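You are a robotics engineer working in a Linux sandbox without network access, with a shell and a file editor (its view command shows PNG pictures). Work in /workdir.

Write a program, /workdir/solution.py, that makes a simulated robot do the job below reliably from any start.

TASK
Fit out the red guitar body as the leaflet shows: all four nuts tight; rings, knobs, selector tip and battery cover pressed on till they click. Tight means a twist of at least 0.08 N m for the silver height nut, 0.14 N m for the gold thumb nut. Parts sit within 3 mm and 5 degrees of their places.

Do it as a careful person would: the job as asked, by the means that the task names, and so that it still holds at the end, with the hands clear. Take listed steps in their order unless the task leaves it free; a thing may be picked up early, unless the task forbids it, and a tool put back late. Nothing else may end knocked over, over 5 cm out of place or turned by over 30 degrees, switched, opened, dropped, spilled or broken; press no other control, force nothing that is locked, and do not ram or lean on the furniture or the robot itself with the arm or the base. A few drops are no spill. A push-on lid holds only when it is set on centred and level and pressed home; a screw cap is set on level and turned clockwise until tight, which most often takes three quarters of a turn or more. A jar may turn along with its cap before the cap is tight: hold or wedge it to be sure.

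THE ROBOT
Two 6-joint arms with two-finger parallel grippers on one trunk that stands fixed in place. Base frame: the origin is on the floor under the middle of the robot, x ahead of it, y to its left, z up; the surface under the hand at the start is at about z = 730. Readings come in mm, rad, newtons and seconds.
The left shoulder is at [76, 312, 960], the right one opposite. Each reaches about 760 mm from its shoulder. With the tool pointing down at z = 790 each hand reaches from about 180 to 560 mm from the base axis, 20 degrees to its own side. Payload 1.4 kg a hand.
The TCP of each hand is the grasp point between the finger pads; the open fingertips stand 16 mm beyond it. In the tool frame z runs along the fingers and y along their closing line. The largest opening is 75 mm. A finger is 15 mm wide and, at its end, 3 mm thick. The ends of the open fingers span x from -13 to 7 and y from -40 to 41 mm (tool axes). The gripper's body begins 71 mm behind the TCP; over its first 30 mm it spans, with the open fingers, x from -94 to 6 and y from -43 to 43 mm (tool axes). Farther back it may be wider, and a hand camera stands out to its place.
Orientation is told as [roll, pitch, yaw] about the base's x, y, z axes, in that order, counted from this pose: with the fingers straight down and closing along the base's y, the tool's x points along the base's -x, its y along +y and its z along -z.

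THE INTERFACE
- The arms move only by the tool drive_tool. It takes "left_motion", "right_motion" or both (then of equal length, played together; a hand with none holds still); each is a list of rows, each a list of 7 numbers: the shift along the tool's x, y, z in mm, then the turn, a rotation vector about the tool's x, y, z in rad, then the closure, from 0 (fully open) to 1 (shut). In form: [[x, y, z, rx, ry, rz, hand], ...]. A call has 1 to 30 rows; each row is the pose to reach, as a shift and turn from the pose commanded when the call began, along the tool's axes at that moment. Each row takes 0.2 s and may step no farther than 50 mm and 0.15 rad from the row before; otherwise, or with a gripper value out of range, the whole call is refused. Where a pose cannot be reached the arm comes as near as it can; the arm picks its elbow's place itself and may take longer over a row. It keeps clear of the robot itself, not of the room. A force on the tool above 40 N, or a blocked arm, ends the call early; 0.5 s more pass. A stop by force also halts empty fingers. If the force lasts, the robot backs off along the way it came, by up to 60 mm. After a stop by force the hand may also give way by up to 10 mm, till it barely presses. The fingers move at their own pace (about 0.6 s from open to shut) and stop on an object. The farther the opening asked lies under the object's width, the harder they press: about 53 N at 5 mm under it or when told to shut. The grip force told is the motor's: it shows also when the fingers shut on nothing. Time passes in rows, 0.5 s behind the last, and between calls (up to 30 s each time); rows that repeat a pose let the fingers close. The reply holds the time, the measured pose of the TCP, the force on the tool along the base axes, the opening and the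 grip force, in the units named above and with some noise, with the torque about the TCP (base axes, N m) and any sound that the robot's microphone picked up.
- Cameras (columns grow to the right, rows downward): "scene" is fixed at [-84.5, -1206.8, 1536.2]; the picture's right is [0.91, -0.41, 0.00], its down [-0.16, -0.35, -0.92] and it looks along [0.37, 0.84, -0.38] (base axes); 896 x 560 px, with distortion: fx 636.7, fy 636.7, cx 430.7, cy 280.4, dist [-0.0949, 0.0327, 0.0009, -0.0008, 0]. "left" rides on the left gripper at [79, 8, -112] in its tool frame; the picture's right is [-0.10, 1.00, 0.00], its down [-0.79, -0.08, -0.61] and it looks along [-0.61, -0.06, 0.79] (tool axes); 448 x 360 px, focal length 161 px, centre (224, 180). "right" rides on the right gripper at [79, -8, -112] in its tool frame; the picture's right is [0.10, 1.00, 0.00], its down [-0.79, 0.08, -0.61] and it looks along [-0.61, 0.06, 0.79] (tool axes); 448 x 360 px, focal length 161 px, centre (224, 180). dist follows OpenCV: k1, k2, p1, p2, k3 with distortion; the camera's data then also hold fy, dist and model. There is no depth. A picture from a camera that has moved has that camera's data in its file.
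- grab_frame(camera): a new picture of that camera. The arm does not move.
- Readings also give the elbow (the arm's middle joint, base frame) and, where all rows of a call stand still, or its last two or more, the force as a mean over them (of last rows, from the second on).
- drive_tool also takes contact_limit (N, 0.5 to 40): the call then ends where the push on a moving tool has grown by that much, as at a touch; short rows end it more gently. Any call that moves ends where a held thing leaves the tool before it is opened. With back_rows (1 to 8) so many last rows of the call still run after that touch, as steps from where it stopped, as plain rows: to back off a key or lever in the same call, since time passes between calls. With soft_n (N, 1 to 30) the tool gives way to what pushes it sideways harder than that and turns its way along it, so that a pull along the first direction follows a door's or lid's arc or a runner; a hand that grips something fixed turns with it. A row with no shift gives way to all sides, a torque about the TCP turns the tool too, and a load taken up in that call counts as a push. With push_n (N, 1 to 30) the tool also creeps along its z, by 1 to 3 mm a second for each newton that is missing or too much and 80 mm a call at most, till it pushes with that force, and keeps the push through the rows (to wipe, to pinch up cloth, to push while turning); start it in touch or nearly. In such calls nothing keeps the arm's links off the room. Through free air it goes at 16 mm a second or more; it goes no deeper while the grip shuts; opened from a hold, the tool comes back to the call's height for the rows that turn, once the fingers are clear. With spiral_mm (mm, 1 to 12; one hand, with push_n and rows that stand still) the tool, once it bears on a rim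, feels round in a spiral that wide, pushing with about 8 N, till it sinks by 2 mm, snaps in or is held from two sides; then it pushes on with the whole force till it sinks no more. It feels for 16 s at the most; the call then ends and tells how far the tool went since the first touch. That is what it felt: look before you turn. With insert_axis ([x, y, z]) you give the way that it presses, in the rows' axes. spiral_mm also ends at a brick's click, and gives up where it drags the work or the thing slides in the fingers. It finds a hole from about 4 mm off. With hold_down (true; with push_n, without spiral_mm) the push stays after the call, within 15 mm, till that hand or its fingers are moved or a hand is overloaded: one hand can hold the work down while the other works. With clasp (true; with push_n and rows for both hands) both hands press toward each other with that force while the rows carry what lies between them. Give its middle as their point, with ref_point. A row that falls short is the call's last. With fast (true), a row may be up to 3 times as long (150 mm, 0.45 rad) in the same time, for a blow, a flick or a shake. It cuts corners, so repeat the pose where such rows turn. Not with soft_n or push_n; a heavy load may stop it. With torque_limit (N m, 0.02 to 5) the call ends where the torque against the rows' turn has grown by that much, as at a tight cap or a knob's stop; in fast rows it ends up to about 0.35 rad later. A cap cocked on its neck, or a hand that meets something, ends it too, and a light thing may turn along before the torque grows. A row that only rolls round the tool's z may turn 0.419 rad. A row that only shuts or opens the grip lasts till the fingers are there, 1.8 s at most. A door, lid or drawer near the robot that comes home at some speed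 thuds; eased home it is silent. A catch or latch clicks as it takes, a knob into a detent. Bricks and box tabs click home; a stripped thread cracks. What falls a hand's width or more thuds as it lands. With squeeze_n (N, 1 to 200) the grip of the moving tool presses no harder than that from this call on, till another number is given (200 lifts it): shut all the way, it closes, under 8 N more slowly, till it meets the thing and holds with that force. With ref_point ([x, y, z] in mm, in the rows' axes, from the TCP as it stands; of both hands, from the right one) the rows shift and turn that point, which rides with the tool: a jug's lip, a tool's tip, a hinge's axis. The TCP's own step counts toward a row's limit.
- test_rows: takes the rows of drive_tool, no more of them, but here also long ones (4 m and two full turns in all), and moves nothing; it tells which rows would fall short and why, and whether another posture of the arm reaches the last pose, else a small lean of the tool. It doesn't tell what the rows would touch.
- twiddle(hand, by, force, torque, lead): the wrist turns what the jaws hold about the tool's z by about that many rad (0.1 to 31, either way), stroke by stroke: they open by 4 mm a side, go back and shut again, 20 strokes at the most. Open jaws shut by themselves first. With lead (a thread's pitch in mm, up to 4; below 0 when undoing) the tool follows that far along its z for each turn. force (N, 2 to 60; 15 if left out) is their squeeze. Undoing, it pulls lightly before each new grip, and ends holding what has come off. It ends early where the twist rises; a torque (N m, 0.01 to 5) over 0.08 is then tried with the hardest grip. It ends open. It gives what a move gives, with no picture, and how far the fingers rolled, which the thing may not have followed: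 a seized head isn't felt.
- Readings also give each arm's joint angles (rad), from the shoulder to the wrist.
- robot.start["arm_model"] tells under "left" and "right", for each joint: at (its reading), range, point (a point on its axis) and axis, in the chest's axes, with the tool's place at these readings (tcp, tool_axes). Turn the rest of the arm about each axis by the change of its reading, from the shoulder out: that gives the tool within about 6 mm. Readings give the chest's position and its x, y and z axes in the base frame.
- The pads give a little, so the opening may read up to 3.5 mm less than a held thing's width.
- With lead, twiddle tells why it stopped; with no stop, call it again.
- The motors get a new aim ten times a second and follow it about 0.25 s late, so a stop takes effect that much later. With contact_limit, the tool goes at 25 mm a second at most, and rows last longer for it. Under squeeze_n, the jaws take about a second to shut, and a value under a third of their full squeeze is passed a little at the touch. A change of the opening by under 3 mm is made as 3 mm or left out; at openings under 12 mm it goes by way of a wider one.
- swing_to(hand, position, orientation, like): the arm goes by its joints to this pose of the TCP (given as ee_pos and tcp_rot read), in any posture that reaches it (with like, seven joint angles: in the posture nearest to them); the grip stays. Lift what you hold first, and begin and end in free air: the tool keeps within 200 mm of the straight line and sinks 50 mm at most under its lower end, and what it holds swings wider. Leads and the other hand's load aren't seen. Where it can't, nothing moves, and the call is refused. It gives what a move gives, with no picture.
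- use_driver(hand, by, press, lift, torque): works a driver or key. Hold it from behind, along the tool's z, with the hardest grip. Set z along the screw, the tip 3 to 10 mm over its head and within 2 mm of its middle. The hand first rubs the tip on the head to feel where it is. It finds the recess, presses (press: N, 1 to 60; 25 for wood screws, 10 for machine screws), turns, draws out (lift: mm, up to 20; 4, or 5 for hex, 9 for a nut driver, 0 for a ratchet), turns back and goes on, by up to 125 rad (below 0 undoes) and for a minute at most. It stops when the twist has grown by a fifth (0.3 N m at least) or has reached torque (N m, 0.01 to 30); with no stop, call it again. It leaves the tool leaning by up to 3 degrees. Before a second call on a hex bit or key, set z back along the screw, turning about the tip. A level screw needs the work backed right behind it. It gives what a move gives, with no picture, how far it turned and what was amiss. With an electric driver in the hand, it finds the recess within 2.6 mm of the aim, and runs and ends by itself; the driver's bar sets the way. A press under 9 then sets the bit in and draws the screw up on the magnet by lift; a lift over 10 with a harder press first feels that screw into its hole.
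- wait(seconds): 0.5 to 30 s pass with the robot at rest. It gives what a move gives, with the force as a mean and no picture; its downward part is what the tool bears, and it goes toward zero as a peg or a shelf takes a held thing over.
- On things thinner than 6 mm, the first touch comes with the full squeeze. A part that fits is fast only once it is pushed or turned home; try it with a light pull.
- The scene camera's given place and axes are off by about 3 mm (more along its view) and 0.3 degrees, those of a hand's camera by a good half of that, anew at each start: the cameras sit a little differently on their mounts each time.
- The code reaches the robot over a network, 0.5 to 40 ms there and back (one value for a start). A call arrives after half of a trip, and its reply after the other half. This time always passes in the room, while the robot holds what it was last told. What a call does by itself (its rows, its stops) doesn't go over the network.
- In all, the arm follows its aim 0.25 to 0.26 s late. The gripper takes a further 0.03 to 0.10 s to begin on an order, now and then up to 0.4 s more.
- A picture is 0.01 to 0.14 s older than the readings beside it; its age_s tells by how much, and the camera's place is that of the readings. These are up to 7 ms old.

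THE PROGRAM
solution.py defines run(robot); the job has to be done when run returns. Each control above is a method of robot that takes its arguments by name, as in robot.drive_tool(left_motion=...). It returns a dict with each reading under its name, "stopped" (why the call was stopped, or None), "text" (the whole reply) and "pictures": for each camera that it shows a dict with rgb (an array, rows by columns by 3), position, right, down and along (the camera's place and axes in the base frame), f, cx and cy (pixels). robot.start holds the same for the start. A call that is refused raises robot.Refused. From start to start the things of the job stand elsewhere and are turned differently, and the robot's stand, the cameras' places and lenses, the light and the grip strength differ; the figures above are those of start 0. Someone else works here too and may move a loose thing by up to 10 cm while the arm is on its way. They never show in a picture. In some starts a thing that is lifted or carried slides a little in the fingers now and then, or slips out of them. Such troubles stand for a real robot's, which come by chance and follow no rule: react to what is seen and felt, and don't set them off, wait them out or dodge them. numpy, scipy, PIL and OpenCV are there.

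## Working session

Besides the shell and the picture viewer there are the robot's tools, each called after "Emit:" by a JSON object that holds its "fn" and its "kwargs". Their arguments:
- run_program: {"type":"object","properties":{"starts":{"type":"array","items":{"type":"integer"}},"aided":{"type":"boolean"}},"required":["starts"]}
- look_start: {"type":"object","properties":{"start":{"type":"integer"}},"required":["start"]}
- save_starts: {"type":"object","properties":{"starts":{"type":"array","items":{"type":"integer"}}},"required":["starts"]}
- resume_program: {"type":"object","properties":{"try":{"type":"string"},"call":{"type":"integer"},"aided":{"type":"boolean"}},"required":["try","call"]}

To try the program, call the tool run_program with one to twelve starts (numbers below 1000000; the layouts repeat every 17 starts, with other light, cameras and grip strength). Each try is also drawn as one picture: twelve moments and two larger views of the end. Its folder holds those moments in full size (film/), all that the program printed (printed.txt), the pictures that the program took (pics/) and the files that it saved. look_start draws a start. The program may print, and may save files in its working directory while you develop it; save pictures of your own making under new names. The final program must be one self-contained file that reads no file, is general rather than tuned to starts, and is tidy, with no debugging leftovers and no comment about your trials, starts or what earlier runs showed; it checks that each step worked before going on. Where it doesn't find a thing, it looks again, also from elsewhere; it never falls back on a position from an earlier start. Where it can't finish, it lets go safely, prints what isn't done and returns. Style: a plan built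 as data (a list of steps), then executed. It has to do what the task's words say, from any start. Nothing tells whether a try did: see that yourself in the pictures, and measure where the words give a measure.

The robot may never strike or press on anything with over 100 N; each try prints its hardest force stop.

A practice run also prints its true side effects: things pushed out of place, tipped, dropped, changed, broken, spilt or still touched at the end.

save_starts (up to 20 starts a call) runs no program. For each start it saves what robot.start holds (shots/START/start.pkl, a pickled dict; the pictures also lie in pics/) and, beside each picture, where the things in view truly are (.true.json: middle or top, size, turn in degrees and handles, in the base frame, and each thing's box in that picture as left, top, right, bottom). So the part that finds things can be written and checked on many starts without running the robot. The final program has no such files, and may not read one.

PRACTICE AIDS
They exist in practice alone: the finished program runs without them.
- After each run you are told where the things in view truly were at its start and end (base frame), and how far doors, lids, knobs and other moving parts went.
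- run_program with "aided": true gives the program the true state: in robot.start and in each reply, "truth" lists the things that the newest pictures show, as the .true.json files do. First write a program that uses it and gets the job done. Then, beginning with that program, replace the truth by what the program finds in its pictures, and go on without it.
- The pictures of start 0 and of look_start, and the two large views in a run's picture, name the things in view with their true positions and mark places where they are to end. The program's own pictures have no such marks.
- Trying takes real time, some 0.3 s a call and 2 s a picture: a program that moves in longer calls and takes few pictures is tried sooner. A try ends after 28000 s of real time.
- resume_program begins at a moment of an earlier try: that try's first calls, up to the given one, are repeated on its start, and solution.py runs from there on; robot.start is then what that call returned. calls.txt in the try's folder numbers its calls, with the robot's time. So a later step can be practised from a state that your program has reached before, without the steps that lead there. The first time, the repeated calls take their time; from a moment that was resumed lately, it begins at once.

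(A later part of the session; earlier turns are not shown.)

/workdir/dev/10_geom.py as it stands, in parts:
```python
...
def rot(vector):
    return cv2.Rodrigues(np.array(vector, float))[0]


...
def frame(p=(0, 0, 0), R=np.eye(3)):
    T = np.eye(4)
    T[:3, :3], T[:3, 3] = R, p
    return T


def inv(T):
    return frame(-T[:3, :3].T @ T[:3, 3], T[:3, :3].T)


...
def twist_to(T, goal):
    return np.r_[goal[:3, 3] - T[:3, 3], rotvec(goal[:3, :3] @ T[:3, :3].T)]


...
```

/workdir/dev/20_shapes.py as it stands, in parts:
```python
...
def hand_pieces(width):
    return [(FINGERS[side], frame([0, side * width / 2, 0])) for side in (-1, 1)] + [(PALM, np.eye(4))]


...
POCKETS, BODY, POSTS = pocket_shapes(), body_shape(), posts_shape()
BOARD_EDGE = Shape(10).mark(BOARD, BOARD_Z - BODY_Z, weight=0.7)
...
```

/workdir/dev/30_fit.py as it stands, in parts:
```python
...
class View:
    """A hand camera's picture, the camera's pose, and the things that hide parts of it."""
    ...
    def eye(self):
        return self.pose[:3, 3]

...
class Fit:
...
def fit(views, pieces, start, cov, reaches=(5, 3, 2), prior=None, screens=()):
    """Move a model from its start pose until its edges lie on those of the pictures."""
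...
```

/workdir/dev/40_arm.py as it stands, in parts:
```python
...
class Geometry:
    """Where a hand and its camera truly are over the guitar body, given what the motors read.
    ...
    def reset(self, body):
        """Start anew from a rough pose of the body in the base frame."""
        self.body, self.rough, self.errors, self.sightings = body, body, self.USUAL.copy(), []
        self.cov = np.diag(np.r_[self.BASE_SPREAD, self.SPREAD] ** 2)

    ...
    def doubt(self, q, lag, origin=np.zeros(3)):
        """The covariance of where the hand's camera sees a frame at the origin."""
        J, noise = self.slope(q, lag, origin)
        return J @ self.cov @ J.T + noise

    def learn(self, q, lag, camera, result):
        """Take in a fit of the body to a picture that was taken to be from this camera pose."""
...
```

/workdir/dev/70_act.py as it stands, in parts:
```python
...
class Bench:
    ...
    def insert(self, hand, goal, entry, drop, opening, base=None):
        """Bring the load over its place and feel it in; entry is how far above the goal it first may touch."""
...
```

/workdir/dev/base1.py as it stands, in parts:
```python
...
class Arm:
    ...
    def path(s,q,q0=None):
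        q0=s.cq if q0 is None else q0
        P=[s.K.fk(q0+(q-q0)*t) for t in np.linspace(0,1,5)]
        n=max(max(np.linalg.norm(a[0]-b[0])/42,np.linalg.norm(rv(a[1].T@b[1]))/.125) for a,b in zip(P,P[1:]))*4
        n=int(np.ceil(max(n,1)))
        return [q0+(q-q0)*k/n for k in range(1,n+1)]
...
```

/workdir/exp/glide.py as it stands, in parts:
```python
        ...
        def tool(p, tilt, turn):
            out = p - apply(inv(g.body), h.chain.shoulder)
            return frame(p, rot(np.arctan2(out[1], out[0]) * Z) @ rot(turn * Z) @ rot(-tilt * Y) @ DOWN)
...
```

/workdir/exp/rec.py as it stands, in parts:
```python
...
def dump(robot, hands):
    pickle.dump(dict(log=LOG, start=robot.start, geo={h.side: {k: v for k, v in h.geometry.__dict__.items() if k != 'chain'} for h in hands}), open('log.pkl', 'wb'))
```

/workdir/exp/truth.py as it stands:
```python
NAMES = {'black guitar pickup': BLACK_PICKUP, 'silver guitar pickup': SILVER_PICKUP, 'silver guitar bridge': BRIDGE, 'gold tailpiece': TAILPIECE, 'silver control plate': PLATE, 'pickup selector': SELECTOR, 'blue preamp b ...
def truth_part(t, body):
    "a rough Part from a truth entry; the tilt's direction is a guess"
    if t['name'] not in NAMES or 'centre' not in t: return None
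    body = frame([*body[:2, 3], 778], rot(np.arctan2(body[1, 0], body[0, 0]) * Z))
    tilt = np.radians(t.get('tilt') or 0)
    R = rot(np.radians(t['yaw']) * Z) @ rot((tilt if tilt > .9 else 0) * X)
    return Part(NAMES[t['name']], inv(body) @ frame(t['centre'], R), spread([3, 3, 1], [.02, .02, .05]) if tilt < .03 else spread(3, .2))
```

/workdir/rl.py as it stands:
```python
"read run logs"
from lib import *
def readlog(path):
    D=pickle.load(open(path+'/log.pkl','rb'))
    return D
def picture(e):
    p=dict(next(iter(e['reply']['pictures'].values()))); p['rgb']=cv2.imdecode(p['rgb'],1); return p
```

```bash
cd /workdir && lscpu | egrep 'Model name|Flags' | cut -c1-100 && lscpu | grep -o 'avx[0-9a-z_]*' | tr '\n' ' ' && df -h /workdir | tail -1 && du -sh runs && python3 - <<'E'
import numpy as np,time
from scipy.linalg.blas import sgemm
for C in (16,32,48,144):
    x=np.random.rand(20000,C).astype('f4'); w=np.random.rand(C,32).astype('f4'); o=np.zeros((20000,32),'f4')
    t=time.time()
    for i in range(200): sgemm(1.,w.T,x.T,1.,o.T,overwrite_c=1)
    print(C,200*20000*C*32*2/(time.time()-t)/1e9,'GF')
E
python3 - <<'E'
import sys; sys.path.insert(0,'/workdir')
from rl import *
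d=readlog('runs/017_start30')
for e in d['log']:
    for t in (e.get('reply') or {}).get('truth') or []:
        if 'size' not in t or t['name'] not in str(open('/workdir/exp/truth.py').read()): print(t)
print(len([e for e in d['log'] if e['call']=='grab_frame']))
E
```

```text
/dev/vda        252G  3.0G   79G   4% /
1.5G	runs
16 150.02811244334606 GF
32 229.196328348253 GF
48 245.7367990654874 GF
144 229.16167960694517 GF
{'name': 'red travel guitar body', 'centre': [467.0, 42.0, 773.0], 'size': [345.0, 257.0, 62.0], 'yaw': -90.0, 'tilt': 0, 'foot_top_z': [742.0, 804.0]}
{'name': 'red travel guitar body', 'centre': [467.0, 42.0, 773.0], 'size': [345.0, 257.0, 62.0], 'yaw': -90.0, 'tilt': 0, 'foot_top_z': [742.0, 804.0]}
{'name': 'red travel guitar body', 'centre': [467.0, 42.0, 773.0], 'size': [345.0, 257.0, 62.0], 'yaw': -90.0, 'tilt': 0, 'foot_top_z': [742.0, 804.0]}
{'name': 'travel guitar work board', 'centre': [446.0, 40.0, 746.0], 'size': [850.0, 330.0, 32.0], 'yaw': -90.0, 'tilt': 0, 'foot_top_z': [730.0, 762.0]}
{'name': 'travel guitar leaflet', 'centre': [772.0, 26.0, 863.0], 'size': [420.0, 193.0, 265.0], 'yaw': -93.0, 'tilt': 0, 'foot_top_z': [730.0, 995.0]}
{'name': 'red travel guitar body', 'centre': [467.0, 42.0, 773.0], 'size': [345.0, 257.0, 62.0], 'yaw': -90.0, 'tilt': 0, 'foot_top_z': [742.0, 804.0]}
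{'name': 'travel guitar work board', 'centre': [446.0, 40.0, 746.0], 'size': [850.0, 330.0, 32.0], 'yaw': -90.0, 'tilt': 0, 'foot_top_z': [730.0, 762.0]}
{'name': 'travel guitar leaflet', 'centre': [772.0, 26.0, 863.0], 'size': [420.0, 193.0, 265.0], 'yaw': -93.0, 'tilt': 0, 'foot_top_z': [730.0, 995.0]}
{'name': 'red travel guitar body', 'centre': [467.0, 42.0, 773.0], 'size': [345.0, 257.0, 62.0], 'yaw': -90.0, 'tilt': 0, 'foot_top_z': [742.0, 804.0]}
{'name': 'travel guitar work board', 'centre': [446.0, 40.0, 746.0], 'size': [850.0, 330.0, 32.0], 'yaw': -90.0, 'tilt': 0, 'foot_top_z': [730.0, 762.0]}
{'name': 'red travel guitar body', 'centre': [467.0, 42.0, 773.0], 'size': [345.0, 257.0, 62.0], 'yaw': -90.0, 'tilt': 0, 'foot_top_z': [742.0, 804.0]}
{'name': 'travel guitar work board', 'centre': [446.0, 40.0, 746.0], 'size': [850.0, 330.0, 32.0], 'yaw': -90.0, 'tilt': 0, 'foot_top_z': [730.0, 762.0]}
{'name': 'red travel guitar body', 'centre': [467.0, 42.0, 773.0], 'size': [345.0, 257.0, 62.0], 'yaw': -90.0, 'tilt': 0, 'foot_top_z': [742.0, 804.0]}
{'name': 'red travel guitar body', 'centre': [467.0, 42.0, 773.0], 'size': [345.0, 257.0, 62.0], 'yaw': -90.0, 'tilt': 0, 'foot_top_z': [742.0, 804.0]}
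{'name': 'red travel guitar body', 'centre': [467.0, 42.0, 773.0], 'size': [345.0, 257.0, 62.0], 'yaw': -90.0, 'tilt': 0, 'foot_top_z': [742.0, 804.0]}
{'name': 'travel guitar work board', 'centre': [446.0, 40.0, 746.0], 'size': [850.0, 330.0, 32.0], 'yaw': -90.0, 'tilt': 0, 'foot_top_z': [730.0, 762.0]}
{'name': 'red travel guitar body', 'centre': [467.0, 42.0, 773.0], 'size': [345.0, 257.0, 62.0], 'yaw': -90.0, 'tilt': 0, 'foot_top_z': [742.0, 804.0]}
{'name': 'travel guitar work board', 'centre': [446.0, 40.0, 746.0], 'size': [850.0, 330.0, 32.0], 'yaw': -90.0, 'tilt': 0, 'foot_top_z': [730.0, 762.0]}
{'name': 'red travel guitar body', 'centre': [467.0, 42.0, 773.0], 'size': [345.0, 257.0, 62.0], 'yaw': -90.0, 'tilt': 0, 'foot_top_z': [742.0, 804.0]}
{'name': 'travel guitar work board', 'centre': [446.0, 40.0, 746.0], 'size': [850.0, 330.0, 32.0], 'yaw': -90.0, 'tilt': 0, 'foot_top_z': [730.0, 762.0]}
{'name': 'red travel guitar body', 'centre': [467.0, 42.0, 773.0], 'size': [345.0, 257.0, 62.0], 'yaw': -90.0, 'tilt': 0, 'foot_top_z': [742.0, 804.0]}
{'name': 'travel guitar work board', 'centre': [446.0, 40.0, 746.0], 'size': [850.0, 330.0, 32.0], 'yaw': -90.0, 'tilt': 0, 'foot_top_z': [730.0, 762.0]}
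{'name': 'red travel guitar body', 'centre': [467.0, 42.0, 773.0], 'size': [345.0, 257.0, 62.0], 'yaw': -90.0, 'tilt': 0, 'foot_top_z': [742.0, 804.0]}
{'name': 'red travel guitar body', 'centre': [467.0, 42.0, 773.0], 'size': [345.0, 257.0, 62.0], 'yaw': -90.0, 'tilt': 0, 'foot_top_z': [742.0, 804.0]}
{'name': 'red travel guitar body', 'centre': [467.0, 42.0, 773.0], 'size': [345.0, 257.0, 62.0], 'yaw': -90.0, 'tilt': 0, 'foot_top_z': [742.0, 804.0]}
{'name': 'travel guitar work board', 'centre': [446.0, 40.0, 746.0], 'size': [850.0, 330.0, 32.0], 'yaw': -90.0, 'tilt': 0, 'foot_top_z': [730.0, 762.0]}
{'name': 'purple jack plug', 'centre': [640.0, 322.0, 736.0], 'size': [14.0, 14.0, 64.0], 'yaw': -180.0, 'tilt': 90, 'foot_top_z': [727.0, 746.0]}
{'name': 'travel guitar work board', 'centre': [446.0, 40.0, 746.0], 'size': [850.0, 330.0, 32.0], 'yaw': -90.0, 'tilt': 0, 'foot_top_z': [730.0, 762.0]}
{'name': 'red travel guitar body', 'centre': [467.0, 42.0, 773.0], 'size': [345.0, 257.0, 62.0], 'yaw': -90.0, 'tilt': 0, 'foot_top_z': [742.0, 804.0]}
{'name': 'travel guitar work board', 'centre': [446.0, 40.0, 746.0], 'size': [850.0, 330.0, 32.0], 'yaw': -90.0, 'tilt': 0, 'foot_top_z': [730.0, 762.0]}
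{'name': 'red travel guitar body', 'centre': [467.0, 42.0, 773.0], 'size': [345.0, 257.0, 62.0], 'yaw': -90.0, 'tilt': 0, 'foot_top_z': [742.0, 804.0]}
{'name': 'red travel guitar body', 'centre': [467.0, 42.0, 773.0], 'size': [345.0, 257.0, 62.0], 'yaw': -90.0, 'tilt': 0, 'foot_top_z': [742.0, 804.0]}
{'name': 'travel guitar work board', 'centre': [446.0, 40.0, 746.0], 'size': [850.0, 330.0, 32.0], 'yaw': -90.0, 'tilt': 0, 'foot_top_z': [730.0, 762.0]}
{'name': 'purple jack plug', 'centre': [640.0, 322.0, 736.0], 'size': [14.0, 14.0, 64.0], 'yaw': -180.0, 'tilt': 90, 'foot_top_z': [727.0, 746.0]}
{'name': 'purple jack plug', 'centre': [640.0, 322.0, 736.0], 'size': [14.0, 14.0, 64.0], 'yaw': -180.0, 'tilt': 90, 'foot_top_z': [727.0, 746.0]}
{'name': 'purple patch lead', 'centre': [661.0, 430.0, 733.0], 'corners': [[640.0, 362.0, 736.0], [682.0, 362.0, 736.0], [675.0, 485.0, 732.0], [642.0, 483.0, 732.0]], 'top_z': 737.0}
{'name': 'purple patch lead', 'centre': [661.0, 430.0, 733.0], 'corners': [[640.0, 362.0, 736.0], [682.0, 362.0, 736.0], [675.0, 485.0, 732.0], [642.0, 483.0, 732.0]], 'top_z': 737.0}
{'name': 'purple jack plug', 'centre': [640.0, 322.0, 736.0], 'size': [14.0, 14.0, 64.0], 'yaw': -180.0, 'tilt': 90, 'foot_top_z': [727.0, 746.0]}
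{'name': 'purple jack plug', 'centre': [640.0, 322.0, 736.0], 'size': [14.0, 14.0, 64.0], 'yaw': -180.0, 'tilt': 90, 'foot_top_z': [727.0, 746.0]}
{'name': 'purple jack plug', 'centre': [682.0, 322.0, 736.0], 'size': [14.0, 14.0, 64.0], 'yaw': 180.0, 'tilt': 90, 'foot_top_z': [727.0, 746.0]}
{'name': 'purple jack plug', 'centre': [640.0, 322.0, 736.0], 'size': [14.0, 14.0, 64.0], 'yaw': -180.0, 'tilt': 90, 'foot_top_z': [727.0, 746.0]}
{'name': 'purple patch lead', 'centre': [661.0, 430.0, 733.0], 'corners': [[640.0, 362.0, 736.0], [682.0, 362.0, 736.0], [675.0, 485.0, 732.0], [642.0, 483.0, 732.0]], 'top_z': 737.0}
{'name': 'purple patch lead', 'centre': [661.0, 430.0, 733.0], 'corners': [[640.0, 362.0, 736.0], [682.0, 362.0, 736.0], [675.0, 485.0, 732.0], [642.0, 483.0, 732.0]], 'top_z': 737.0}
{'name': 'purple jack plug', 'centre': [640.0, 322.0, 736.0], 'size': [14.0, 14.0, 64.0], 'yaw': -180.0, 'tilt': 90, 'foot_top_z': [727.0, 746.0]}
{'name': 'purple patch lead', 'centre': [661.0, 430.0, 733.0], 'corners': [[640.0, 362.0, 736.0], [682.0, 362.0, 736.0], [675.0, 485.0, 732.0], [642.0, 483.0, 732.0]], 'top_z': 737.0}
{'name': 'purple jack plug', 'centre': [640.0, 322.0, 736.0], 'size': [14.0, 14.0, 64.0], 'yaw': -180.0, 'tilt': 90, 'foot_top_z': [727.0, 746.0]}
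{'name': 'purple patch lead', 'centre': [661.0, 430.0, 733.0], 'corners': [[640.0, 362.0, 736.0], [682.0, 362.0, 736.0], [675.0, 485.0, 732.0], [642.0, 483.0, 732.0]], 'top_z': 737.0}
{'name': 'purple jack plug', 'centre': [640.0, 322.0, 736.0], 'size': [14.0, 14.0, 64.0], 'yaw': -180.0, 'tilt': 90, 'foot_top_z': [727.0, 746.0]}
{'name': 'purple patch lead', 'centre': [661.0, 430.0, 733.0], 'corners': [[640.0, 362.0, 736.0], [682.0, 362.0, 736.0], [675.0, 485.0, 732.0], [642.0, 483.0, 732.0]], 'top_z': 737.0}
{'name': 'purple patch lead', 'centre': [661.0, 430.0, 733.0], 'corners': [[640.0, 362.0, 736.0], [682.0, 362.0, 736.0], [675.0, 485.0, 732.0], [642.0, 483.0, 732.0]], 'top_z': 737.0}
{'name': 'purple patch lead', 'centre': [661.0, 430.0, 733.0], 'corners': [[640.0, 362.0, 736.0], [682.0, 362.0, 736.0], [675.0, 485.0, 732.0], [642.0, 483.0, 732.0]], 'top_z': 737.0}
{'name': 'purple jack plug', 'centre': [640.0, 322.0, 736.0], 'size': [14.0, 14.0, 64.0], 'yaw': -180.0, 'tilt': 90, 'foot_top_z': [727.0, 746.0]}
{'name': 'purple patch lead', 'centre': [661.0, 430.0, 733.0], 'corners': [[640.0, 362.0, 736.0], [682.0, 362.0, 736.0], [675.0, 485.0, 732.0], [642.0, 483.0, 732.0]], 'top_z': 737.0}
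{'name': 'purple jack plug', 'centre': [640.0, 322.0, 736.0], 'size': [14.0, 14.0, 64.0], 'yaw': -180.0, 'tilt': 90, 'foot_top_z': [727.0, 746.0]}
{'name': 'purple patch lead', 'centre': [661.0, 430.0, 733.0], 'corners': [[640.0, 362.0, 736.0], [682.0, 362.0, 736.0], [675.0, 485.0, 732.0], [642.0, 483.0, 732.0]], 'top_z': 737.0}
{'name': 'purple jack plug', 'centre': [640.0, 322.0, 736.0], 'size': [14.0, 14.0, 64.0], 'yaw': -180.0, 'tilt': 90, 'foot_top_z': [727.0, 746.0]}
{'name': 'purple patch lead', 'centre': [661.0, 430.0, 733.0], 'corners': [[640.0, 362.0, 736.0], [682.0, 362.0, 736.0], [675.0, 485.0, 732.0], [642.0, 483.0, 732.0]], 'top_z': 737.0}
{'name': 'purple jack plug', 'centre': [640.0, 322.0, 736.0], 'size': [14.0, 14.0, 64.0], 'yaw': -180.0, 'tilt': 90, 'foot_top_z': [727.0, 746.0]}
{'name': 'purple patch lead', 'centre': [661.0, 430.0, 733.0], 'corners': [[640.0, 362.0, 736.0], [682.0, 362.0, 736.0], [675.0, 485.0, 732.0], [642.0, 483.0, 732.0]], 'top_z': 737.0}
{'name': 'purple jack plug', 'centre': [640.0, 322.0, 736.0], 'size': [14.0, 14.0, 64.0], 'yaw': -180.0, 'tilt': 90, 'foot_top_z': [727.0, 746.0]}
{'name': 'purple jack plug', 'centre': [640.0, 322.0, 736.0], 'size': [14.0, 14.0, 64.0], 'yaw': -180.0, 'tilt': 90, 'foot_top_z': [727.0, 746.0]}
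{'name': 'red travel guitar body', 'centre': [467.0, 42.0, 773.0], 'size': [345.0, 257.0, 62.0], 'yaw': -90.0, 'tilt': 0, 'foot_top_z': [742.0, 804.0]}
{'name': 'purple jack plug', 'centre': [640.0, 322.0, 736.0], 'size': [14.0, 14.0, 64.0], 'yaw': -180.0, 'tilt': 90, 'foot_top_z': [727.0, 746.0]}
{'name': 'purple jack plug', 'centre': [640.0, 322.0, 736.0], 'size': [14.0, 14.0, 64.0], 'yaw': -180.0, 'tilt': 90, 'foot_top_z': [727.0, 746.0]}
{'name': 'purple jack plug', 'centre': [640.0, 322.0, 736.0], 'size': [14.0, 14.0, 64.0], 'yaw': -180.0, 'tilt': 90, 'foot_top_z': [727.0, 746.0]}
{'name': 'purple jack plug', 'centre': [640.0, 322.0, 736.0], 'size': [14.0, 14.0, 64.0], 'yaw': -180.0, 'tilt': 90, 'foot_top_z': [727.0, 746.0]}
{'name': 'purple jack plug', 'centre': [640.0, 322.0, 736.0], 'size': [14.0, 14.0, 64.0], 'yaw': -180.0, 'tilt': 90, 'foot_top_z': [727.0, 746.0]}
{'name': 'purple jack plug', 'centre': [682.0, 322.0, 736.0], 'size': [14.0, 14.0, 64.0], 'yaw': 180.0, 'tilt': 90, 'foot_top_z': [727.0, 746.0]}
{'name': 'purple jack plug', 'centre': [640.0, 322.0, 736.0], 'size': [14.0, 14.0, 64.0], 'yaw': -180.0, 'tilt': 90, 'foot_top_z': [727.0, 746.0]}
{'name': 'purple jack plug', 'centre': [682.0, 322.0, 736.0], 'size': [14.0, 14.0, 64.0], 'yaw': 180.0, 'tilt': 90, 'foot_top_z': [727.0, 746.0]}
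{'name': 'purple jack plug', 'centre': [640.0, 322.0, 736.0], 'size': [14.0, 14.0, 64.0], 'yaw': -180.0, 'tilt': 90, 'foot_top_z': [727.0, 746.0]}
{'name': 'purple jack plug', 'centre': [640.0, 322.0, 736.0], 'size': [14.0, 14.0, 64.0], 'yaw': -180.0, 'tilt': 90, 'foot_top_z': [727.0, 746.0]}
{'name': 'purple jack plug', 'centre': [640.0, 322.0, 736.0], 'size': [14.0, 14.0, 64.0], 'yaw': -180.0, 'tilt': 90, 'foot_top_z': [727.0, 746.0]}
{'name': 'purple jack plug', 'centre': [682.0, 322.0, 736.0], 'size': [14.0, 14.0, 64.0], 'yaw': 180.0, 'tilt': 90, 'foot_top_z': [727.0, 746.0]}
{'name': 'purple jack plug', 'centre': [640.0, 322.0, 736.0], 'size': [14.0, 14.0, 64.0], 'yaw': -180.0, 'tilt': 90, 'foot_top_z': [727.0, 746.0]}
{'name': 'purple jack plug', 'centre': [682.0, 322.0, 736.0], 'size': [14.0, 14.0, 64.0], 'yaw': 180.0, 'tilt': 90, 'foot_top_z': [727.0, 746.0]}
{'name': 'purple jack plug', 'centre': [640.0, 322.0, 736.0], 'size': [14.0, 14.0, 64.0], 'yaw': -180.0, 'tilt': 90, 'foot_top_z': [727.0, 746.0]}
{'name': 'purple jack plug', 'centre': [682.0, 322.0, 736.0], 'size': [14.0, 14.0, 64.0], 'yaw': 180.0, 'tilt': 90, 'foot_top_z': [727.0, 746.0]}
{'name': 'red travel guitar body', 'centre': [467.0, 42.0, 773.0], 'size': [345.0, 257.0, 62.0], 'yaw': -90.0, 'tilt': 0, 'foot_top_z': [742.0, 804.0]}
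{'name': 'travel guitar work board', 'centre': [446.0, 40.0, 746.0], 'size': [850.0, 330.0, 32.0], 'yaw': -90.0, 'tilt': 0, 'foot_top_z': [730.0, 762.0]}
{'name': 'red travel guitar body', 'centre': [467.0, 42.0, 773.0], 'size': [345.0, 257.0, 62.0], 'yaw': -90.0, 'tilt': 0, 'foot_top_z': [742.0, 804.0]}
{'name': 'purple jack plug', 'centre': [640.0, 322.0, 736.0], 'size': [14.0, 14.0, 64.0], 'yaw': -180.0, 'tilt': 90, 'foot_top_z': [727.0, 746.0]}
{'name': 'purple jack plug', 'centre': [640.0, 322.0, 736.0], 'size': [14.0, 14.0, 64.0], 'yaw': -180.0, 'tilt': 90, 'foot_top_z': [727.0, 746.0]}
{'name': 'purple jack plug', 'centre': [682.0, 322.0, 736.0], 'size': [14.0, 14.0, 64.0], 'yaw': 180.0, 'tilt': 90, 'foot_top_z': [727.0, 746.0]}
{'name': 'purple jack plug', 'centre': [640.0, 322.0, 736.0], 'size': [14.0, 14.0, 64.0], 'yaw': -180.0, 'tilt': 90, 'foot_top_z': [727.0, 746.0]}
{'name': 'purple jack plug', 'centre': [682.0, 322.0, 736.0], 'size': [14.0, 14.0, 64.0], 'yaw': 180.0, 'tilt': 90, 'foot_top_z': [727.0, 746.0]}
{'name': 'purple jack plug', 'centre': [640.0, 322.0, 736.0], 'size': [14.0, 14.0, 64.0], 'yaw': -180.0, 'tilt': 90, 'foot_top_z': [727.0, 746.0]}
{'name': 'purple jack plug', 'centre': [682.0, 322.0, 736.0], 'size': [14.0, 14.0, 64.0], 'yaw': 180.0, 'tilt': 90, 'foot_top_z': [727.0, 746.0]}
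{'name': 'red travel guitar body', 'centre': [467.0, 42.0, 773.0], 'size': [345.0, 257.0, 62.0], 'yaw': -90.0, 'tilt': 0, 'foot_top_z': [742.0, 804.0]}
{'name': 'travel guitar work board', 'centre': [446.0, 40.0, 746.0], 'size': [850.0, 330.0, 32.0], 'yaw': -90.0, 'tilt': 0, 'foot_top_z': [730.0, 762.0]}
{'name': 'red travel guitar body', 'centre': [467.0, 42.0, 773.0], 'size': [345.0, 257.0, 62.0], 'yaw': -90.0, 'tilt': 0, 'foot_top_z': [742.0, 804.0]}
{'name': 'travel guitar work board', 'centre': [446.0, 40.0, 746.0], 'size': [850.0, 330.0, 32.0], 'yaw': -90.0, 'tilt': 0, 'foot_top_z': [730.0, 762.0]}
{'name': 'red travel guitar body', 'centre': [467.0, 42.0, 773.0], 'size': [345.0, 257.0, 62.0], 'yaw': -90.0, 'tilt': 0, 'foot_top_z': [742.0, 804.0]}
{'name': 'travel guitar work board', 'centre': [446.0, 40.0, 746.0], 'size': [850.0, 330.0, 32.0], 'yaw': -90.0, 'tilt': 0, 'foot_top_z': [730.0, 762.0]}
{'name': 'red travel guitar body', 'centre': [467.0, 42.0, 773.0], 'size': [345.0, 257.0, 62.0], 'yaw': -90.0, 'tilt': 0, 'foot_top_z': [742.0, 804.0]}
{'name': 'red travel guitar body', 'centre': [467.0, 42.0, 773.0], 'size': [345.0, 257.0, 62.0], 'yaw': -90.0, 'tilt': 0, 'foot_top_z': [742.0, 804.0]}
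< truncated lines 104-113 >
...], 'size': [345.0, 257.0, 62.0], 'yaw': -90.0, 'tilt': 0, 'foot_top_z': [742.0, 804.0]}
{'name': 'black power plug', 'centre': [640.0, -230.0, 736.0], 'size': [12.0, 12.0, 38.0], 'yaw': 0.0, 'tilt': 90, 'foot_top_z': [728.0, 743.0]}
{'name': 'travel guitar work board', 'centre': [446.0, 40.0, 746.0], 'size': [850.0, 330.0, 32.0], 'yaw': -90.0, 'tilt': 0, 'foot_top_z': [730.0, 762.0]}
{'name': 'red travel guitar body', 'centre': [467.0, 42.0, 773.0], 'size': [345.0, 257.0, 62.0], 'yaw': -90.0, 'tilt': 0, 'foot_top_z': [742.0, 804.0]}
{'name': 'black power plug', 'centre': [640.0, -230.0, 736.0], 'size': [12.0, 12.0, 38.0], 'yaw': 0.0, 'tilt': 90, 'foot_top_z': [728.0, 743.0]}
{'name': 'travel guitar work board', 'centre': [446.0, 40.0, 746.0], 'size': [850.0, 330.0, 32.0], 'yaw': -90.0, 'tilt': 0, 'foot_top_z': [730.0, 762.0]}
{'name': 'red travel guitar body', 'centre': [467.0, 42.0, 773.0], 'size': [345.0, 257.0, 62.0], 'yaw': -90.0, 'tilt': 0, 'foot_top_z': [742.0, 804.0]}
{'name': 'black power plug', 'centre': [640.0, -230.0, 736.0], 'size': [12.0, 12.0, 38.0], 'yaw': 0.0, 'tilt': 90, 'foot_top_z': [728.0, 743.0]}
{'name': 'red travel guitar body', 'centre': [467.0, 42.0, 773.0], 'size': [345.0, 257.0, 62.0], 'yaw': -90.0, 'tilt': 0, 'foot_top_z': [742.0, 804.0]}
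{'name': 'travel guitar work board', 'centre': [446.0, 40.0, 746.0], 'size': [850.0, 330.0, 32.0], 'yaw': -90.0, 'tilt': 0, 'foot_top_z': [730.0, 762.0]}
{'name': 'travel guitar leaflet', 'centre': [772.0, 26.0, 863.0], 'size': [420.0, 193.0, 265.0], 'yaw': -93.0, 'tilt': 0, 'foot_top_z': [730.0, 995.0]}
{'name': 'red travel guitar body', 'centre': [467.0, 42.0, 773.0], 'size': [345.0, 257.0, 62.0], 'yaw': -90.0, 'tilt': 0, 'foot_top_z': [742.0, 804.0]}
{'name': 'red travel guitar body', 'centre': [467.0, 42.0, 773.0], 'size': [345.0, 257.0, 62.0], 'yaw': -90.0, 'tilt': 0, 'foot_top_z': [742.0, 804.0]}
{'name': 'red travel guitar body', 'centre': [467.0, 42.0, 773.0], 'size': [345.0, 257.0, 62.0], 'yaw': -90.0, 'tilt': 0, 'foot_top_z': [742.0, 804.0]}
{'name': 'red travel guitar body', 'centre': [467.0, 42.0, 773.0], 'size': [345.0, 257.0, 62.0], 'yaw': -90.0, 'tilt': 0, 'foot_top_z': [742.0, 804.0]}
{'name': 'red travel guitar body', 'centre': [467.0, 42.0, 773.0], 'size': [345.0, 257.0, 62.0], 'yaw': -90.0, 'tilt': 0, 'foot_top_z': [742.0, 804.0]}
{'name': 'travel guitar work board', 'centre': [446.0, 40.0, 746.0], 'size': [850.0, 330.0, 32.0], 'yaw': -90.0, 'tilt': 0, 'foot_top_z': [730.0, 762.0]}
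{'name': 'red travel guitar body', 'centre': [467.0, 42.0, 773.0], 'size': [345.0, 257.0, 62.0], 'yaw': -90.0, 'tilt': 0, 'foot_top_z': [742.0, 804.0]}
{'name': 'travel guitar work board', 'centre': [446.0, 40.0, 746.0], 'size': [850.0, 330.0, 32.0], 'yaw': -90.0, 'tilt': 0, 'foot_top_z': [730.0, 762.0]}
{'name': 'red travel guitar body', 'centre': [467.0, 42.0, 773.0], 'size': [345.0, 257.0, 62.0], 'yaw': -90.0, 'tilt': 0, 'foot_top_z': [742.0, 804.0]}
{'name': 'travel guitar work board', 'centre': [446.0, 40.0, 746.0], 'size': [850.0, 330.0, 32.0], 'yaw': -90.0, 'tilt': 0, 'foot_top_z': [730.0, 762.0]}
{'name': 'travel guitar work board', 'centre': [446.0, 40.0, 746.0], 'size': [850.0, 330.0, 32.0], 'yaw': -90.0, 'tilt': 0, 'foot_top_z': [730.0, 762.0]}
{'name': 'travel guitar work board', 'centre': [446.0, 40.0, 746.0], 'size': [850.0, 330.0, 32.0], 'yaw': -90.0, 'tilt': 0, 'foot_top_z': [730.0, 762.0]}
{'name': 'black power lead', 'centre': [661.0, -342.0, 733.0], 'corners': [[645.0, -408.0, 732.0], [677.0, -413.0, 732.0], [682.0, -256.0, 736.0], [640.0, -256.0, 736.0]], 'top_z': 736.0}
{'name': 'black power plug', 'centre': [640.0, -230.0, 736.0], 'size': [12.0, 12.0, 38.0], 'yaw': 0.0, 'tilt': 90, 'foot_top_z': [728.0, 743.0]}
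{'name': 'black power lead', 'centre': [661.0, -342.0, 733.0], 'corners': [[645.0, -408.0, 732.0], [677.0, -413.0, 732.0], [682.0, -256.0, 736.0], [640.0, -256.0, 736.0]], 'top_z': 736.0}
{'name': 'black power plug', 'centre': [640.0, -230.0, 736.0], 'size': [12.0, 12.0, 38.0], 'yaw': 0.0, 'tilt': 90, 'foot_top_z': [728.0, 743.0]}
{'name': 'black power lead', 'centre': [661.0, -342.0, 733.0], 'corners': [[645.0, -408.0, 732.0], [677.0, -413.0, 732.0], [682.0, -256.0, 736.0], [640.0, -256.0, 736.0]], 'top_z': 736.0}
{'name': 'black power plug', 'centre': [640.0, -230.0, 736.0], 'size': [12.0, 12.0, 38.0], 'yaw': 0.0, 'tilt': 90, 'foot_top_z': [728.0, 743.0]}
{'name': 'black power plug', 'centre': [640.0, -230.0, 736.0], 'size': [12.0, 12.0, 38.0], 'yaw': 0.0, 'tilt': 90, 'foot_top_z': [728.0, 743.0]}
{'name': 'black power plug', 'centre': [682.0, -230.0, 736.0], 'size': [12.0, 12.0, 38.0], 'yaw': 0.0, 'tilt': 90, 'foot_top_z': [728.0, 743.0]}
{'name': 'black power plug', 'centre': [640.0, -230.0, 736.0], 'size': [12.0, 12.0, 38.0], 'yaw': 0.0, 'tilt': 90, 'foot_top_z': [728.0, 743.0]}
{'name': 'black power lead', 'centre': [661.0, -342.0, 733.0], 'corners': [[645.0, -408.0, 732.0], [677.0, -413.0, 732.0], [682.0, -256.0, 736.0], [640.0, -256.0, 736.0]], 'top_z': 736.0}
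{'name': 'black power lead', 'centre': [661.0, -342.0, 733.0], 'corners': [[645.0, -408.0, 732.0], [677.0, -413.0, 732.0], [682.0, -256.0, 736.0], [640.0, -256.0, 736.0]], 'top_z': 736.0}
{'name': 'black power plug', 'centre': [640.0, -230.0, 736.0], 'size': [12.0, 12.0, 38.0], 'yaw': 0.0, 'tilt': 90, 'foot_top_z': [728.0, 743.0]}
{'name': 'black power plug', 'centre': [682.0, -230.0, 736.0], 'size': [12.0, 12.0, 38.0], 'yaw': 0.0, 'tilt': 90, 'foot_top_z': [728.0, 743.0]}
{'name': 'black power lead', 'centre': [661.0, -342.0, 733.0], 'corners': [[645.0, -408.0, 732.0], [677.0, -413.0, 732.0], [682.0, -256.0, 736.0], [640.0, -256.0, 736.0]], 'top_z': 736.0}
{'name': 'black power plug', 'centre': [640.0, -230.0, 736.0], 'size': [12.0, 12.0, 38.0], 'yaw': 0.0, 'tilt': 90, 'foot_top_z': [728.0, 743.0]}
{'name': 'black power plug', 'centre': [682.0, -230.0, 736.0], 'size': [12.0, 12.0, 38.0], 'yaw': 0.0, 'tilt': 90, 'foot_top_z': [728.0, 743.0]}
{'name': 'black power lead', 'centre': [661.0, -342.0, 733.0], 'corners': [[645.0, -408.0, 732.0], [677.0, -413.0, 732.0], [682.0, -256.0, 736.0], [640.0, -256.0, 736.0]], 'top_z': 736.0}
{'name': 'black power plug', 'centre': [640.0, -230.0, 736.0], 'size': [12.0, 12.0, 38.0], 'yaw': 0.0, 'tilt': 90, 'foot_top_z': [728.0, 743.0]}
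{'name': 'black power lead', 'centre': [661.0, -342.0, 733.0], 'corners': [[645.0, -408.0, 732.0], [677.0, -413.0, 732.0], [682.0, -256.0, 736.0], [640.0, -256.0, 736.0]], 'top_z': 736.0}
{'name': 'black power plug', 'centre': [640.0, -230.0, 736.0], 'size': [12.0, 12.0, 38.0], 'yaw': 0.0, 'tilt': 90, 'foot_top_z': [728.0, 743.0]}
{'name': 'black power lead', 'centre': [661.0, -342.0, 733.0], 'corners': [[645.0, -408.0, 732.0], [677.0, -413.0, 732.0], [682.0, -256.0, 736.0], [640.0, -256.0, 736.0]], 'top_z': 736.0}
{'name': 'black power plug', 'centre': [640.0, -230.0, 736.0], 'size': [12.0, 12.0, 38.0], 'yaw': 0.0, 'tilt': 90, 'foot_top_z': [728.0, 743.0]}
{'name': 'black power plug', 'centre': [682.0, -230.0, 736.0], 'size': [12.0, 12.0, 38.0], 'yaw': 0.0, 'tilt': 90, 'foot_top_z': [728.0, 743.0]}
{'name': 'black power lead', 'centre': [661.0, -342.0, 733.0], 'corners': [[645.0, -408.0, 732.0], [677.0, -413.0, 732.0], [682.0, -256.0, 736.0], [640.0, -256.0, 736.0]], 'top_z': 736.0}
{'name': 'black power plug', 'centre': [640.0, -230.0, 736.0], 'size': [12.0, 12.0, 38.0], 'yaw': 0.0, 'tilt': 90, 'foot_top_z': [728.0, 743.0]}
{'name': 'black power plug', 'centre': [682.0, -230.0, 736.0], 'size': [12.0, 12.0, 38.0], 'yaw': 0.0, 'tilt': 90, 'foot_top_z': [728.0, 743.0]}
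{'name': 'black power lead', 'centre': [661.0, -342.0, 733.0], 'corners': [[645.0, -408.0, 732.0], [677.0, -413.0, 732.0], [682.0, -256.0, 736.0], [640.0, -256.0, 736.0]], 'top_z': 736.0}
{'name': 'black power plug', 'centre': [640.0, -230.0, 736.0], 'size': [12.0, 12.0, 38.0], 'yaw': 0.0, 'tilt': 90, 'foot_top_z': [728.0, 743.0]}
{'name': 'black power plug', 'centre': [682.0, -230.0, 736.0], 'size': [12.0, 12.0, 38.0], 'yaw': 0.0, 'tilt': 90, 'foot_top_z': [728.0, 743.0]}
{'name': 'black power lead', 'centre': [661.0, -342.0, 733.0], 'corners': [[645.0, -408.0, 732.0], [677.0, -413.0, 732.0], [682.0, -256.0, 736.0], [640.0, -256.0, 736.0]], 'top_z': 736.0}
{'name': 'travel guitar work board', 'centre': [446.0, 40.0, 746.0], 'size': [850.0, 330.0, 32.0], 'yaw': -90.0, 'tilt': 0, 'foot_top_z': [730.0, 762.0]}
{'name': 'travel guitar work board', 'centre': [446.0, 40.0, 746.0], 'size': [850.0, 330.0, 32.0], 'yaw': -90.0, 'tilt': 0, 'foot_top_z': [730.0, 762.0]}
{'name': 'travel guitar work board', 'centre': [446.0, 40.0, 746.0], 'size': [850.0, 330.0, 32.0], 'yaw': -90.0, 'tilt': 0, 'foot_top_z': [730.0, 762.0]}
{'name': 'travel guitar work board', 'centre': [446.0, 40.0, 746.0], 'size': [850.0, 330.0, 32.0], 'yaw': -90.0, 'tilt': 0, 'foot_top_z': [730.0, 762.0]}
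{'name': 'red travel guitar body', 'centre': [467.0, 42.0, 773.0], 'size': [345.0, 257.0, 62.0], 'yaw': -90.0, 'tilt': 0, 'foot_top_z': [742.0, 804.0]}
{'name': 'black power plug', 'centre': [640.0, -230.0, 736.0], 'size': [12.0, 12.0, 38.0], 'yaw': 0.0, 'tilt': 90, 'foot_top_z': [728.0, 743.0]}
{'name': 'black power plug', 'centre': [682.0, -230.0, 736.0], 'size': [12.0, 12.0, 38.0], 'yaw': 0.0, 'tilt': 90, 'foot_top_z': [728.0, 743.0]}
{'name': 'black power plug', 'centre': [640.0, -230.0, 736.0], 'size': [12.0, 12.0, 38.0], 'yaw': 0.0, 'tilt': 90, 'foot_top_z': [728.0, 743.0]}
{'name': 'black power plug', 'centre': [682.0, -230.0, 736.0], 'size': [12.0, 12.0, 38.0], 'yaw': 0.0, 'tilt': 90, 'foot_top_z': [728.0, 743.0]}
{'name': 'black power plug', 'centre': [640.0, -230.0, 736.0], 'size': [12.0, 12.0, 38.0], 'yaw': 0.0, 'tilt': 90, 'foot_top_z': [728.0, 743.0]}
{'name': 'black power plug', 'centre': [682.0, -230.0, 736.0], 'size': [12.0, 12.0, 38.0], 'yaw': 0.0, 'tilt': 90, 'foot_top_z': [728.0, 743.0]}
{'name': 'black power plug', 'centre': [640.0, -230.0, 736.0], 'size': [12.0, 12.0, 38.0], 'yaw': 0.0, 'tilt': 90, 'foot_top_z': [728.0, 743.0]}
{'name': 'black power plug', 'centre': [682.0, -230.0, 736.0], 'size': [12.0, 12.0, 38.0], 'yaw': 0.0, 'tilt': 90, 'foot_top_z': [728.0, 743.0]}
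{'name': 'black power plug', 'centre': [640.0, -230.0, 736.0], 'size': [12.0, 12.0, 38.0], 'yaw': 0.0, 'tilt': 90, 'foot_top_z': [728.0, 743.0]}
{'name': 'black power plug', 'centre': [682.0, -230.0, 736.0], 'size': [12.0, 12.0, 38.0], 'yaw': 0.0, 'tilt': 90, 'foot_top_z': [728.0, 743.0]}
{'name': 'travel guitar work board', 'centre': [446.0, 40.0, 746.0], 'size': [850.0, 330.0, 32.0], 'yaw': -90.0, 'tilt': 0, 'foot_top_z': [730.0, 762.0]}
{'name': 'black power plug', 'centre': [640.0, -230.0, 736.0], 'size': [12.0, 12.0, 38.0], 'yaw': 0.0, 'tilt': 90, 'foot_top_z': [728.0, 743.0]}
{'name': 'travel guitar work board', 'centre': [446.0, 40.0, 746.0], 'size': [850.0, 330.0, 32.0], 'yaw': -90.0, 'tilt': 0, 'foot_top_z': [730.0, 762.0]}
{'name': 'black power plug', 'centre': [640.0, -230.0, 736.0], 'size': [12.0, 12.0, 38.0], 'yaw': 0.0, 'tilt': 90, 'foot_top_z': [728.0, 743.0]}
{'name': 'red travel guitar body', 'centre': [467.0, 42.0, 773.0], 'size': [345.0, 257.0, 62.0], 'yaw': -90.0, 'tilt': 0, 'foot_top_z': [742.0, 804.0]}
{'name': 'travel guitar work board', 'centre': [446.0, 40.0, 746.0], 'size': [850.0, 330.0, 32.0], 'yaw': -90.0, 'tilt': 0, 'foot_top_z': [730.0, 762.0]}
{'name': 'black power plug', 'centre': [640.0, -230.0, 736.0], 'size': [12.0, 12.0, 38.0], 'yaw': 0.0, 'tilt': 90, 'foot_top_z': [728.0, 743.0]}
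{'name': 'red travel guitar body', 'centre': [467.0, 42.0, 773.0], 'size': [345.0, 257.0, 62.0], 'yaw': -90.0, 'tilt': 0, 'foot_top_z': [742.0, 804.0]}
{'name': 'travel guitar work board', 'centre': [446.0, 40.0, 746.0], 'size': [850.0, 330.0, 32.0], 'yaw': -90.0, 'tilt': 0, 'foot_top_z': [730.0, 762.0]}
{'name': 'black power plug', 'centre': [640.0, -230.0, 736.0], 'size': [12.0, 12.0, 38.0], 'yaw': 0.0, 'tilt': 90, 'foot_top_z': [728.0, 743.0]}
{'name': 'red travel guitar body', 'centre': [467.0, 42.0, 773.0], 'size': [345.0, 257.0, 62.0], 'yaw': -90.0, 'tilt': 0, 'foot_top_z': [742.0, 804.0]}
{'name': 'travel guitar work board', 'centre': [446.0, 40.0, 746.0], 'size': [850.0, 330.0, 32.0], 'yaw': -90.0, 'tilt': 0, 'foot_top_z': [730.0, 762.0]}
{'name': 'red travel guitar body', 'centre': [467.0, 42.0, 773.0], 'size': [345.0, 257.0, 62.0], 'yaw': -90.0, 'tilt': 0, 'foot_top_z': [742.0, 804.0]}
{'name': 'black power plug', 'centre': [640.0, -230.0, 736.0], 'size': [12.0, 12.0, 38.0], 'yaw': 0.0, 'tilt': 90, 'foot_top_z': [728.0, 743.0]}
{'name': 'travel guitar work board', 'centre': [446.0, 40.0, 746.0], 'size': [850.0, 330.0, 32.0], 'yaw': -90.0, 'tilt': 0, 'foot_top_z': [730.0, 762.0]}
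{'name': 'travel guitar work board', 'centre': [446.0, 40.0, 746.0], 'size': [850.0, 330.0, 32.0], 'yaw': -90.0, 'tilt': 0, 'foot_top_z': [730.0, 762.0]}
{'name': 'travel guitar work board', 'centre': [446.0, 40.0, 746.0], 'size': [850.0, 330.0, 32.0], 'yaw': -90.0, 'tilt': 0, 'foot_top_z': [730.0, 762.0]}
{'name': 'red travel guitar body', 'centre': [467.0, 42.0, 773.0], 'size': [345.0, 257.0, 62.0], 'yaw': -90.0, 'tilt': 0, 'foot_top_z': [742.0, 804.0]}
{'name': 'black power plug', 'centre': [640.0, -230.0, 736.0], 'size': [12.0, 12.0, 38.0], 'yaw': 0.0, 'tilt': 90, 'foot_top_z': [728.0, 743.0]}
{'name': 'red travel guitar body', 'centre': [467.0, 42.0, 773.0], 'size': [345.0, 257.0, 62.0], 'yaw': -90.0, 'tilt': 0, 'foot_top_z': [742.0, 804.0]}
{'name': 'travel guitar leaflet', 'centre': [772.0, 26.0, 863.0], 'size': [420.0, 193.0, 265.0], 'yaw': -93.0, 'tilt': 0, 'foot_top_z': [730.0, 995.0]}
{'name': 'black power plug', 'centre': [640.0, -230.0, 736.0], 'size': [12.0, 12.0, 38.0], 'yaw': 0.0, 'tilt': 90, 'foot_top_z': [728.0, 743.0]}
{'name': 'red travel guitar body', 'centre': [467.0, 42.0, 773.0], 'size': [345.0, 257.0, 62.0], 'yaw': -90.0, 'tilt': 0, 'foot_top_z': [742.0, 804.0]}
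{'name': 'travel guitar work board', 'centre': [446.0, 40.0, 746.0], 'size': [850.0, 330.0, 32.0], 'yaw': -90.0, 'tilt': 0, 'foot_top_z': [730.0, 762.0]}
{'name': 'travel guitar work board', 'centre': [446.0, 40.0, 746.0], 'size': [850.0, 330.0, 32.0], 'yaw': -90.0, 'tilt': 0, 'foot_top_z': [730.0, 762.0]}
{'name': 'red travel guitar body', 'centre': [467.0, 42.0, 773.0], 'size': [345.0, 257.0, 62.0], 'yaw': -90.0, 'tilt': 0, 'foot_top_z': [742.0, 804.0]}
{'name': 'travel guitar work board', 'centre': [446.0, 40.0, 746.0], 'size': [850.0, 330.0, 32.0], 'yaw': -90.0, 'tilt': 0, 'foot_top_z': [730.0, 762.0]}
{'name': 'red travel guitar body', 'centre': [467.0, 42.0, 773.0], 'size': [345.0, 257.0, 62.0], 'yaw': -90.0, 'tilt': 0, 'foot_top_z': [742.0, 804.0]}
{'name': 'travel guitar work board', 'centre': [446.0, 40.0, 746.0], 'size': [850.0, 330.0, 32.0], 'yaw': -90.0, 'tilt': 0, 'foot_top_z': [730.0, 762.0]}
63bash: lscpu: command not found
bash: lscpu: command not found
```

```bash
cd /workdir
cat > label.py <<'E'
"true camera poses and part poses for the pictures of aided runs -> data/RUN.pkl"
from rl import *
import os
exec(open('/workdir/exp/truth.py').read())
CEN={0:(517,-8),1:(567,-58),2:(567,42),3:(517,-8),4:(567,-58),5:(517,-8),6:(517,-58),7:(567,-8),8:(567,42),9:(467,42),10:(567,-108),11:(567,-58),12:(467,-8),13:(467,42),14:(467,-58),15:(517,-8),16:(467,-108)}
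def body_of(L): return frame([*CEN[L],778],rot(-np.pi/2*Z))
def pose_of(t,L,phi=0.):
    "the pose in the guitar frame, leaning toward phi"
    tilt=np.radians(t['tilt'] or 0); A=rot(tilt*np.array([-np.sin(phi),np.cos(phi),0])); yaw=np.radians(t['yaw'])
    n=np.array([-np.sin(yaw),np.cos(yaw),0]); a,b=n@A[:,0],n@A[:,1]; psi=np.arctan2(-a,b)
    R=A@rot(psi*Z)
    if R[:2,0]@[np.cos(yaw),np.sin(yaw)]<0: R=A@rot((psi+np.pi)*Z)
    return inv(body_of(L))@frame(t['centre'],R)
def things(e): return [t for t in e['reply'].get('truth') or [] if t['name'] in NAMES]
def cameras(run):
    L=int(run.split('start')[1])%17; d=readlog(run); shots=[]; pic=None
    for e in d['log']:
        if e['call']=='grab_frame': pic=e
        if e.get('tag') in ('cal','survey','part'):
            shots.append(dict(side=e['side'],q=e['q'],lag=e['lag'],width=e['width'],pic=pic['reply']['pictures'][e['side']],things=things(pic)))
    geos={}
    for side in ('left','right'):
        g=Geometry(d['start'],side); old=d['geo'][side]; g.mount=old['mount']; g.BASE_SPREAD=np.array([.3,.3,.5,.002,.002,.002]); g.reset(body_of(L))
        mine=[s for s in shots if s['side']==side]
        if not mine: continue
        g.sightings=old['sightings'][:-1]; q,lag,seen,w=old['sightings'][-1]
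        for k in range(2): g.learn(q,lag,np.eye(4),Fit(seen,w/2))
        for s in mine:
            p=dict(s['pic']); p['rgb']=cv2.imdecode(p['rgb'],1); s['picture']=p
        marks=[(s,np.eye(4)) for s in (*POCKETS.values(),BOARD_EDGE)]
        def one(s,reaches):
            T=g.tool(s['q'],s['lag']); v=View(s['picture'],T@g.mount,[(sh,T@l) for sh,l in hand_pieces(s['width'])])
            model=marks+[(NAMES[t['name']].shape,pose_of(t,L)) for t in s['things'] if (t['tilt'] or 0)<2]
            r=fit([v],model,np.eye(4),g.doubt(s['q'],s['lag']),reaches); return v,r,T
        for s in [s for s in mine if s not in mine[:0]][6:26:2]:
            v,r,T=one(s,(6,4,3,2))
            if r.score>.5 and r.amount>60: g.learn(s['q'],s['lag'],v.pose,r)
        for s in mine:
            v,r,T=one(s,(5,3,2)); ok=r.score>.4
            s['camera']=inv(r.pose)@v.pose if ok else v.pose; s['tool']=s['camera']@inv(g.mount); s['score']=r.score; s['miss']=np.linalg.norm(twist_to(v.pose,s['camera'])[:3]); del s['picture']
    print(run,len(shots),'score %.2f low %d miss %.1f max %.1f'%(np.mean([s['score'] for s in shots]),sum(s['score']<.4 for s in shots),np.mean([s['miss'] for s in shots]),np.max([s['miss'] for s in shots])),flush=True)
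    pickle.dump(dict(L=L,shots=shots),open('data/'+run.split('/')[-1]+'.pkl','wb'))
if __name__=='__main__':
    os.makedirs('data',exist_ok=True)
    for run in sys.argv[1:]: cameras(run)
E
export OMP_NUM_THREADS=1 OPENBLAS_NUM_THREADS=1; time (python3 label.py runs/017_start{19,20,21,25,26,27} runs/010_start{1,2,3,5} 2>&1 | tail -20 & python3 label.py runs/017_start{28,29,30,31,32,33} runs/010_start{6,7,8,10} runs/009_start0 2>&1 | tail -20; wait)
```

```text
runs/017_start19 56 score 0.66 low 0 miss 1.3 max 4.4
runs/017_start20 54 score 0.68 low 0 miss 1.5 max 4.8
runs/017_start21 54 score 0.70 low 0 miss 1.1 max 2.5
runs/017_start25 56 score 0.68 low 1 miss 1.9 max 7.1
runs/017_start26 56 score 0.67 low 0 miss 1.0 max 2.4
runs/017_start27 54 score 0.74 low 0 miss 1.1 max 2.0
runs/010_start1 42 score 0.71 low 0 miss 1.4 max 4.4
runs/010_start2 44 score 0.69 low 0 miss 1.5 max 3.6
runs/010_start3 11 score 0.80 low 0 miss 1.0 max 1.9
runs/010_start5 54 score 0.69 low 3 miss 2.2 max 5.6
runs/017_start28 60 score 0.70 low 0 miss 1.1 max 2.8
runs/017_start29 56 score 0.71 low 0 miss 1.2 max 3.1
runs/017_start30 59 score 0.65 low 6 miss 1.7 max 5.2
runs/017_start31 56 score 0.66 low 0 miss 1.0 max 2.2
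runs/017_start32 56 score 0.76 low 0 miss 1.1 max 2.7
runs/017_start33 54 score 0.62 low 0 miss 1.1 max 2.3
runs/010_start6 40 score 0.72 low 0 miss 1.5 max 3.3
runs/010_start7 53 score 0.71 low 0 miss 1.3 max 2.8
runs/010_start8 11 score 0.77 low 0 miss 1.0 max 2.2
runs/010_start10 11 score 0.72 low 0 miss 1.2 max 2.4
runs/009_start0 58 score 0.64 low 0 miss 1.4 max 3.2
real	0m35.952s
user	1m8.394s
sys	0m0.461s
```

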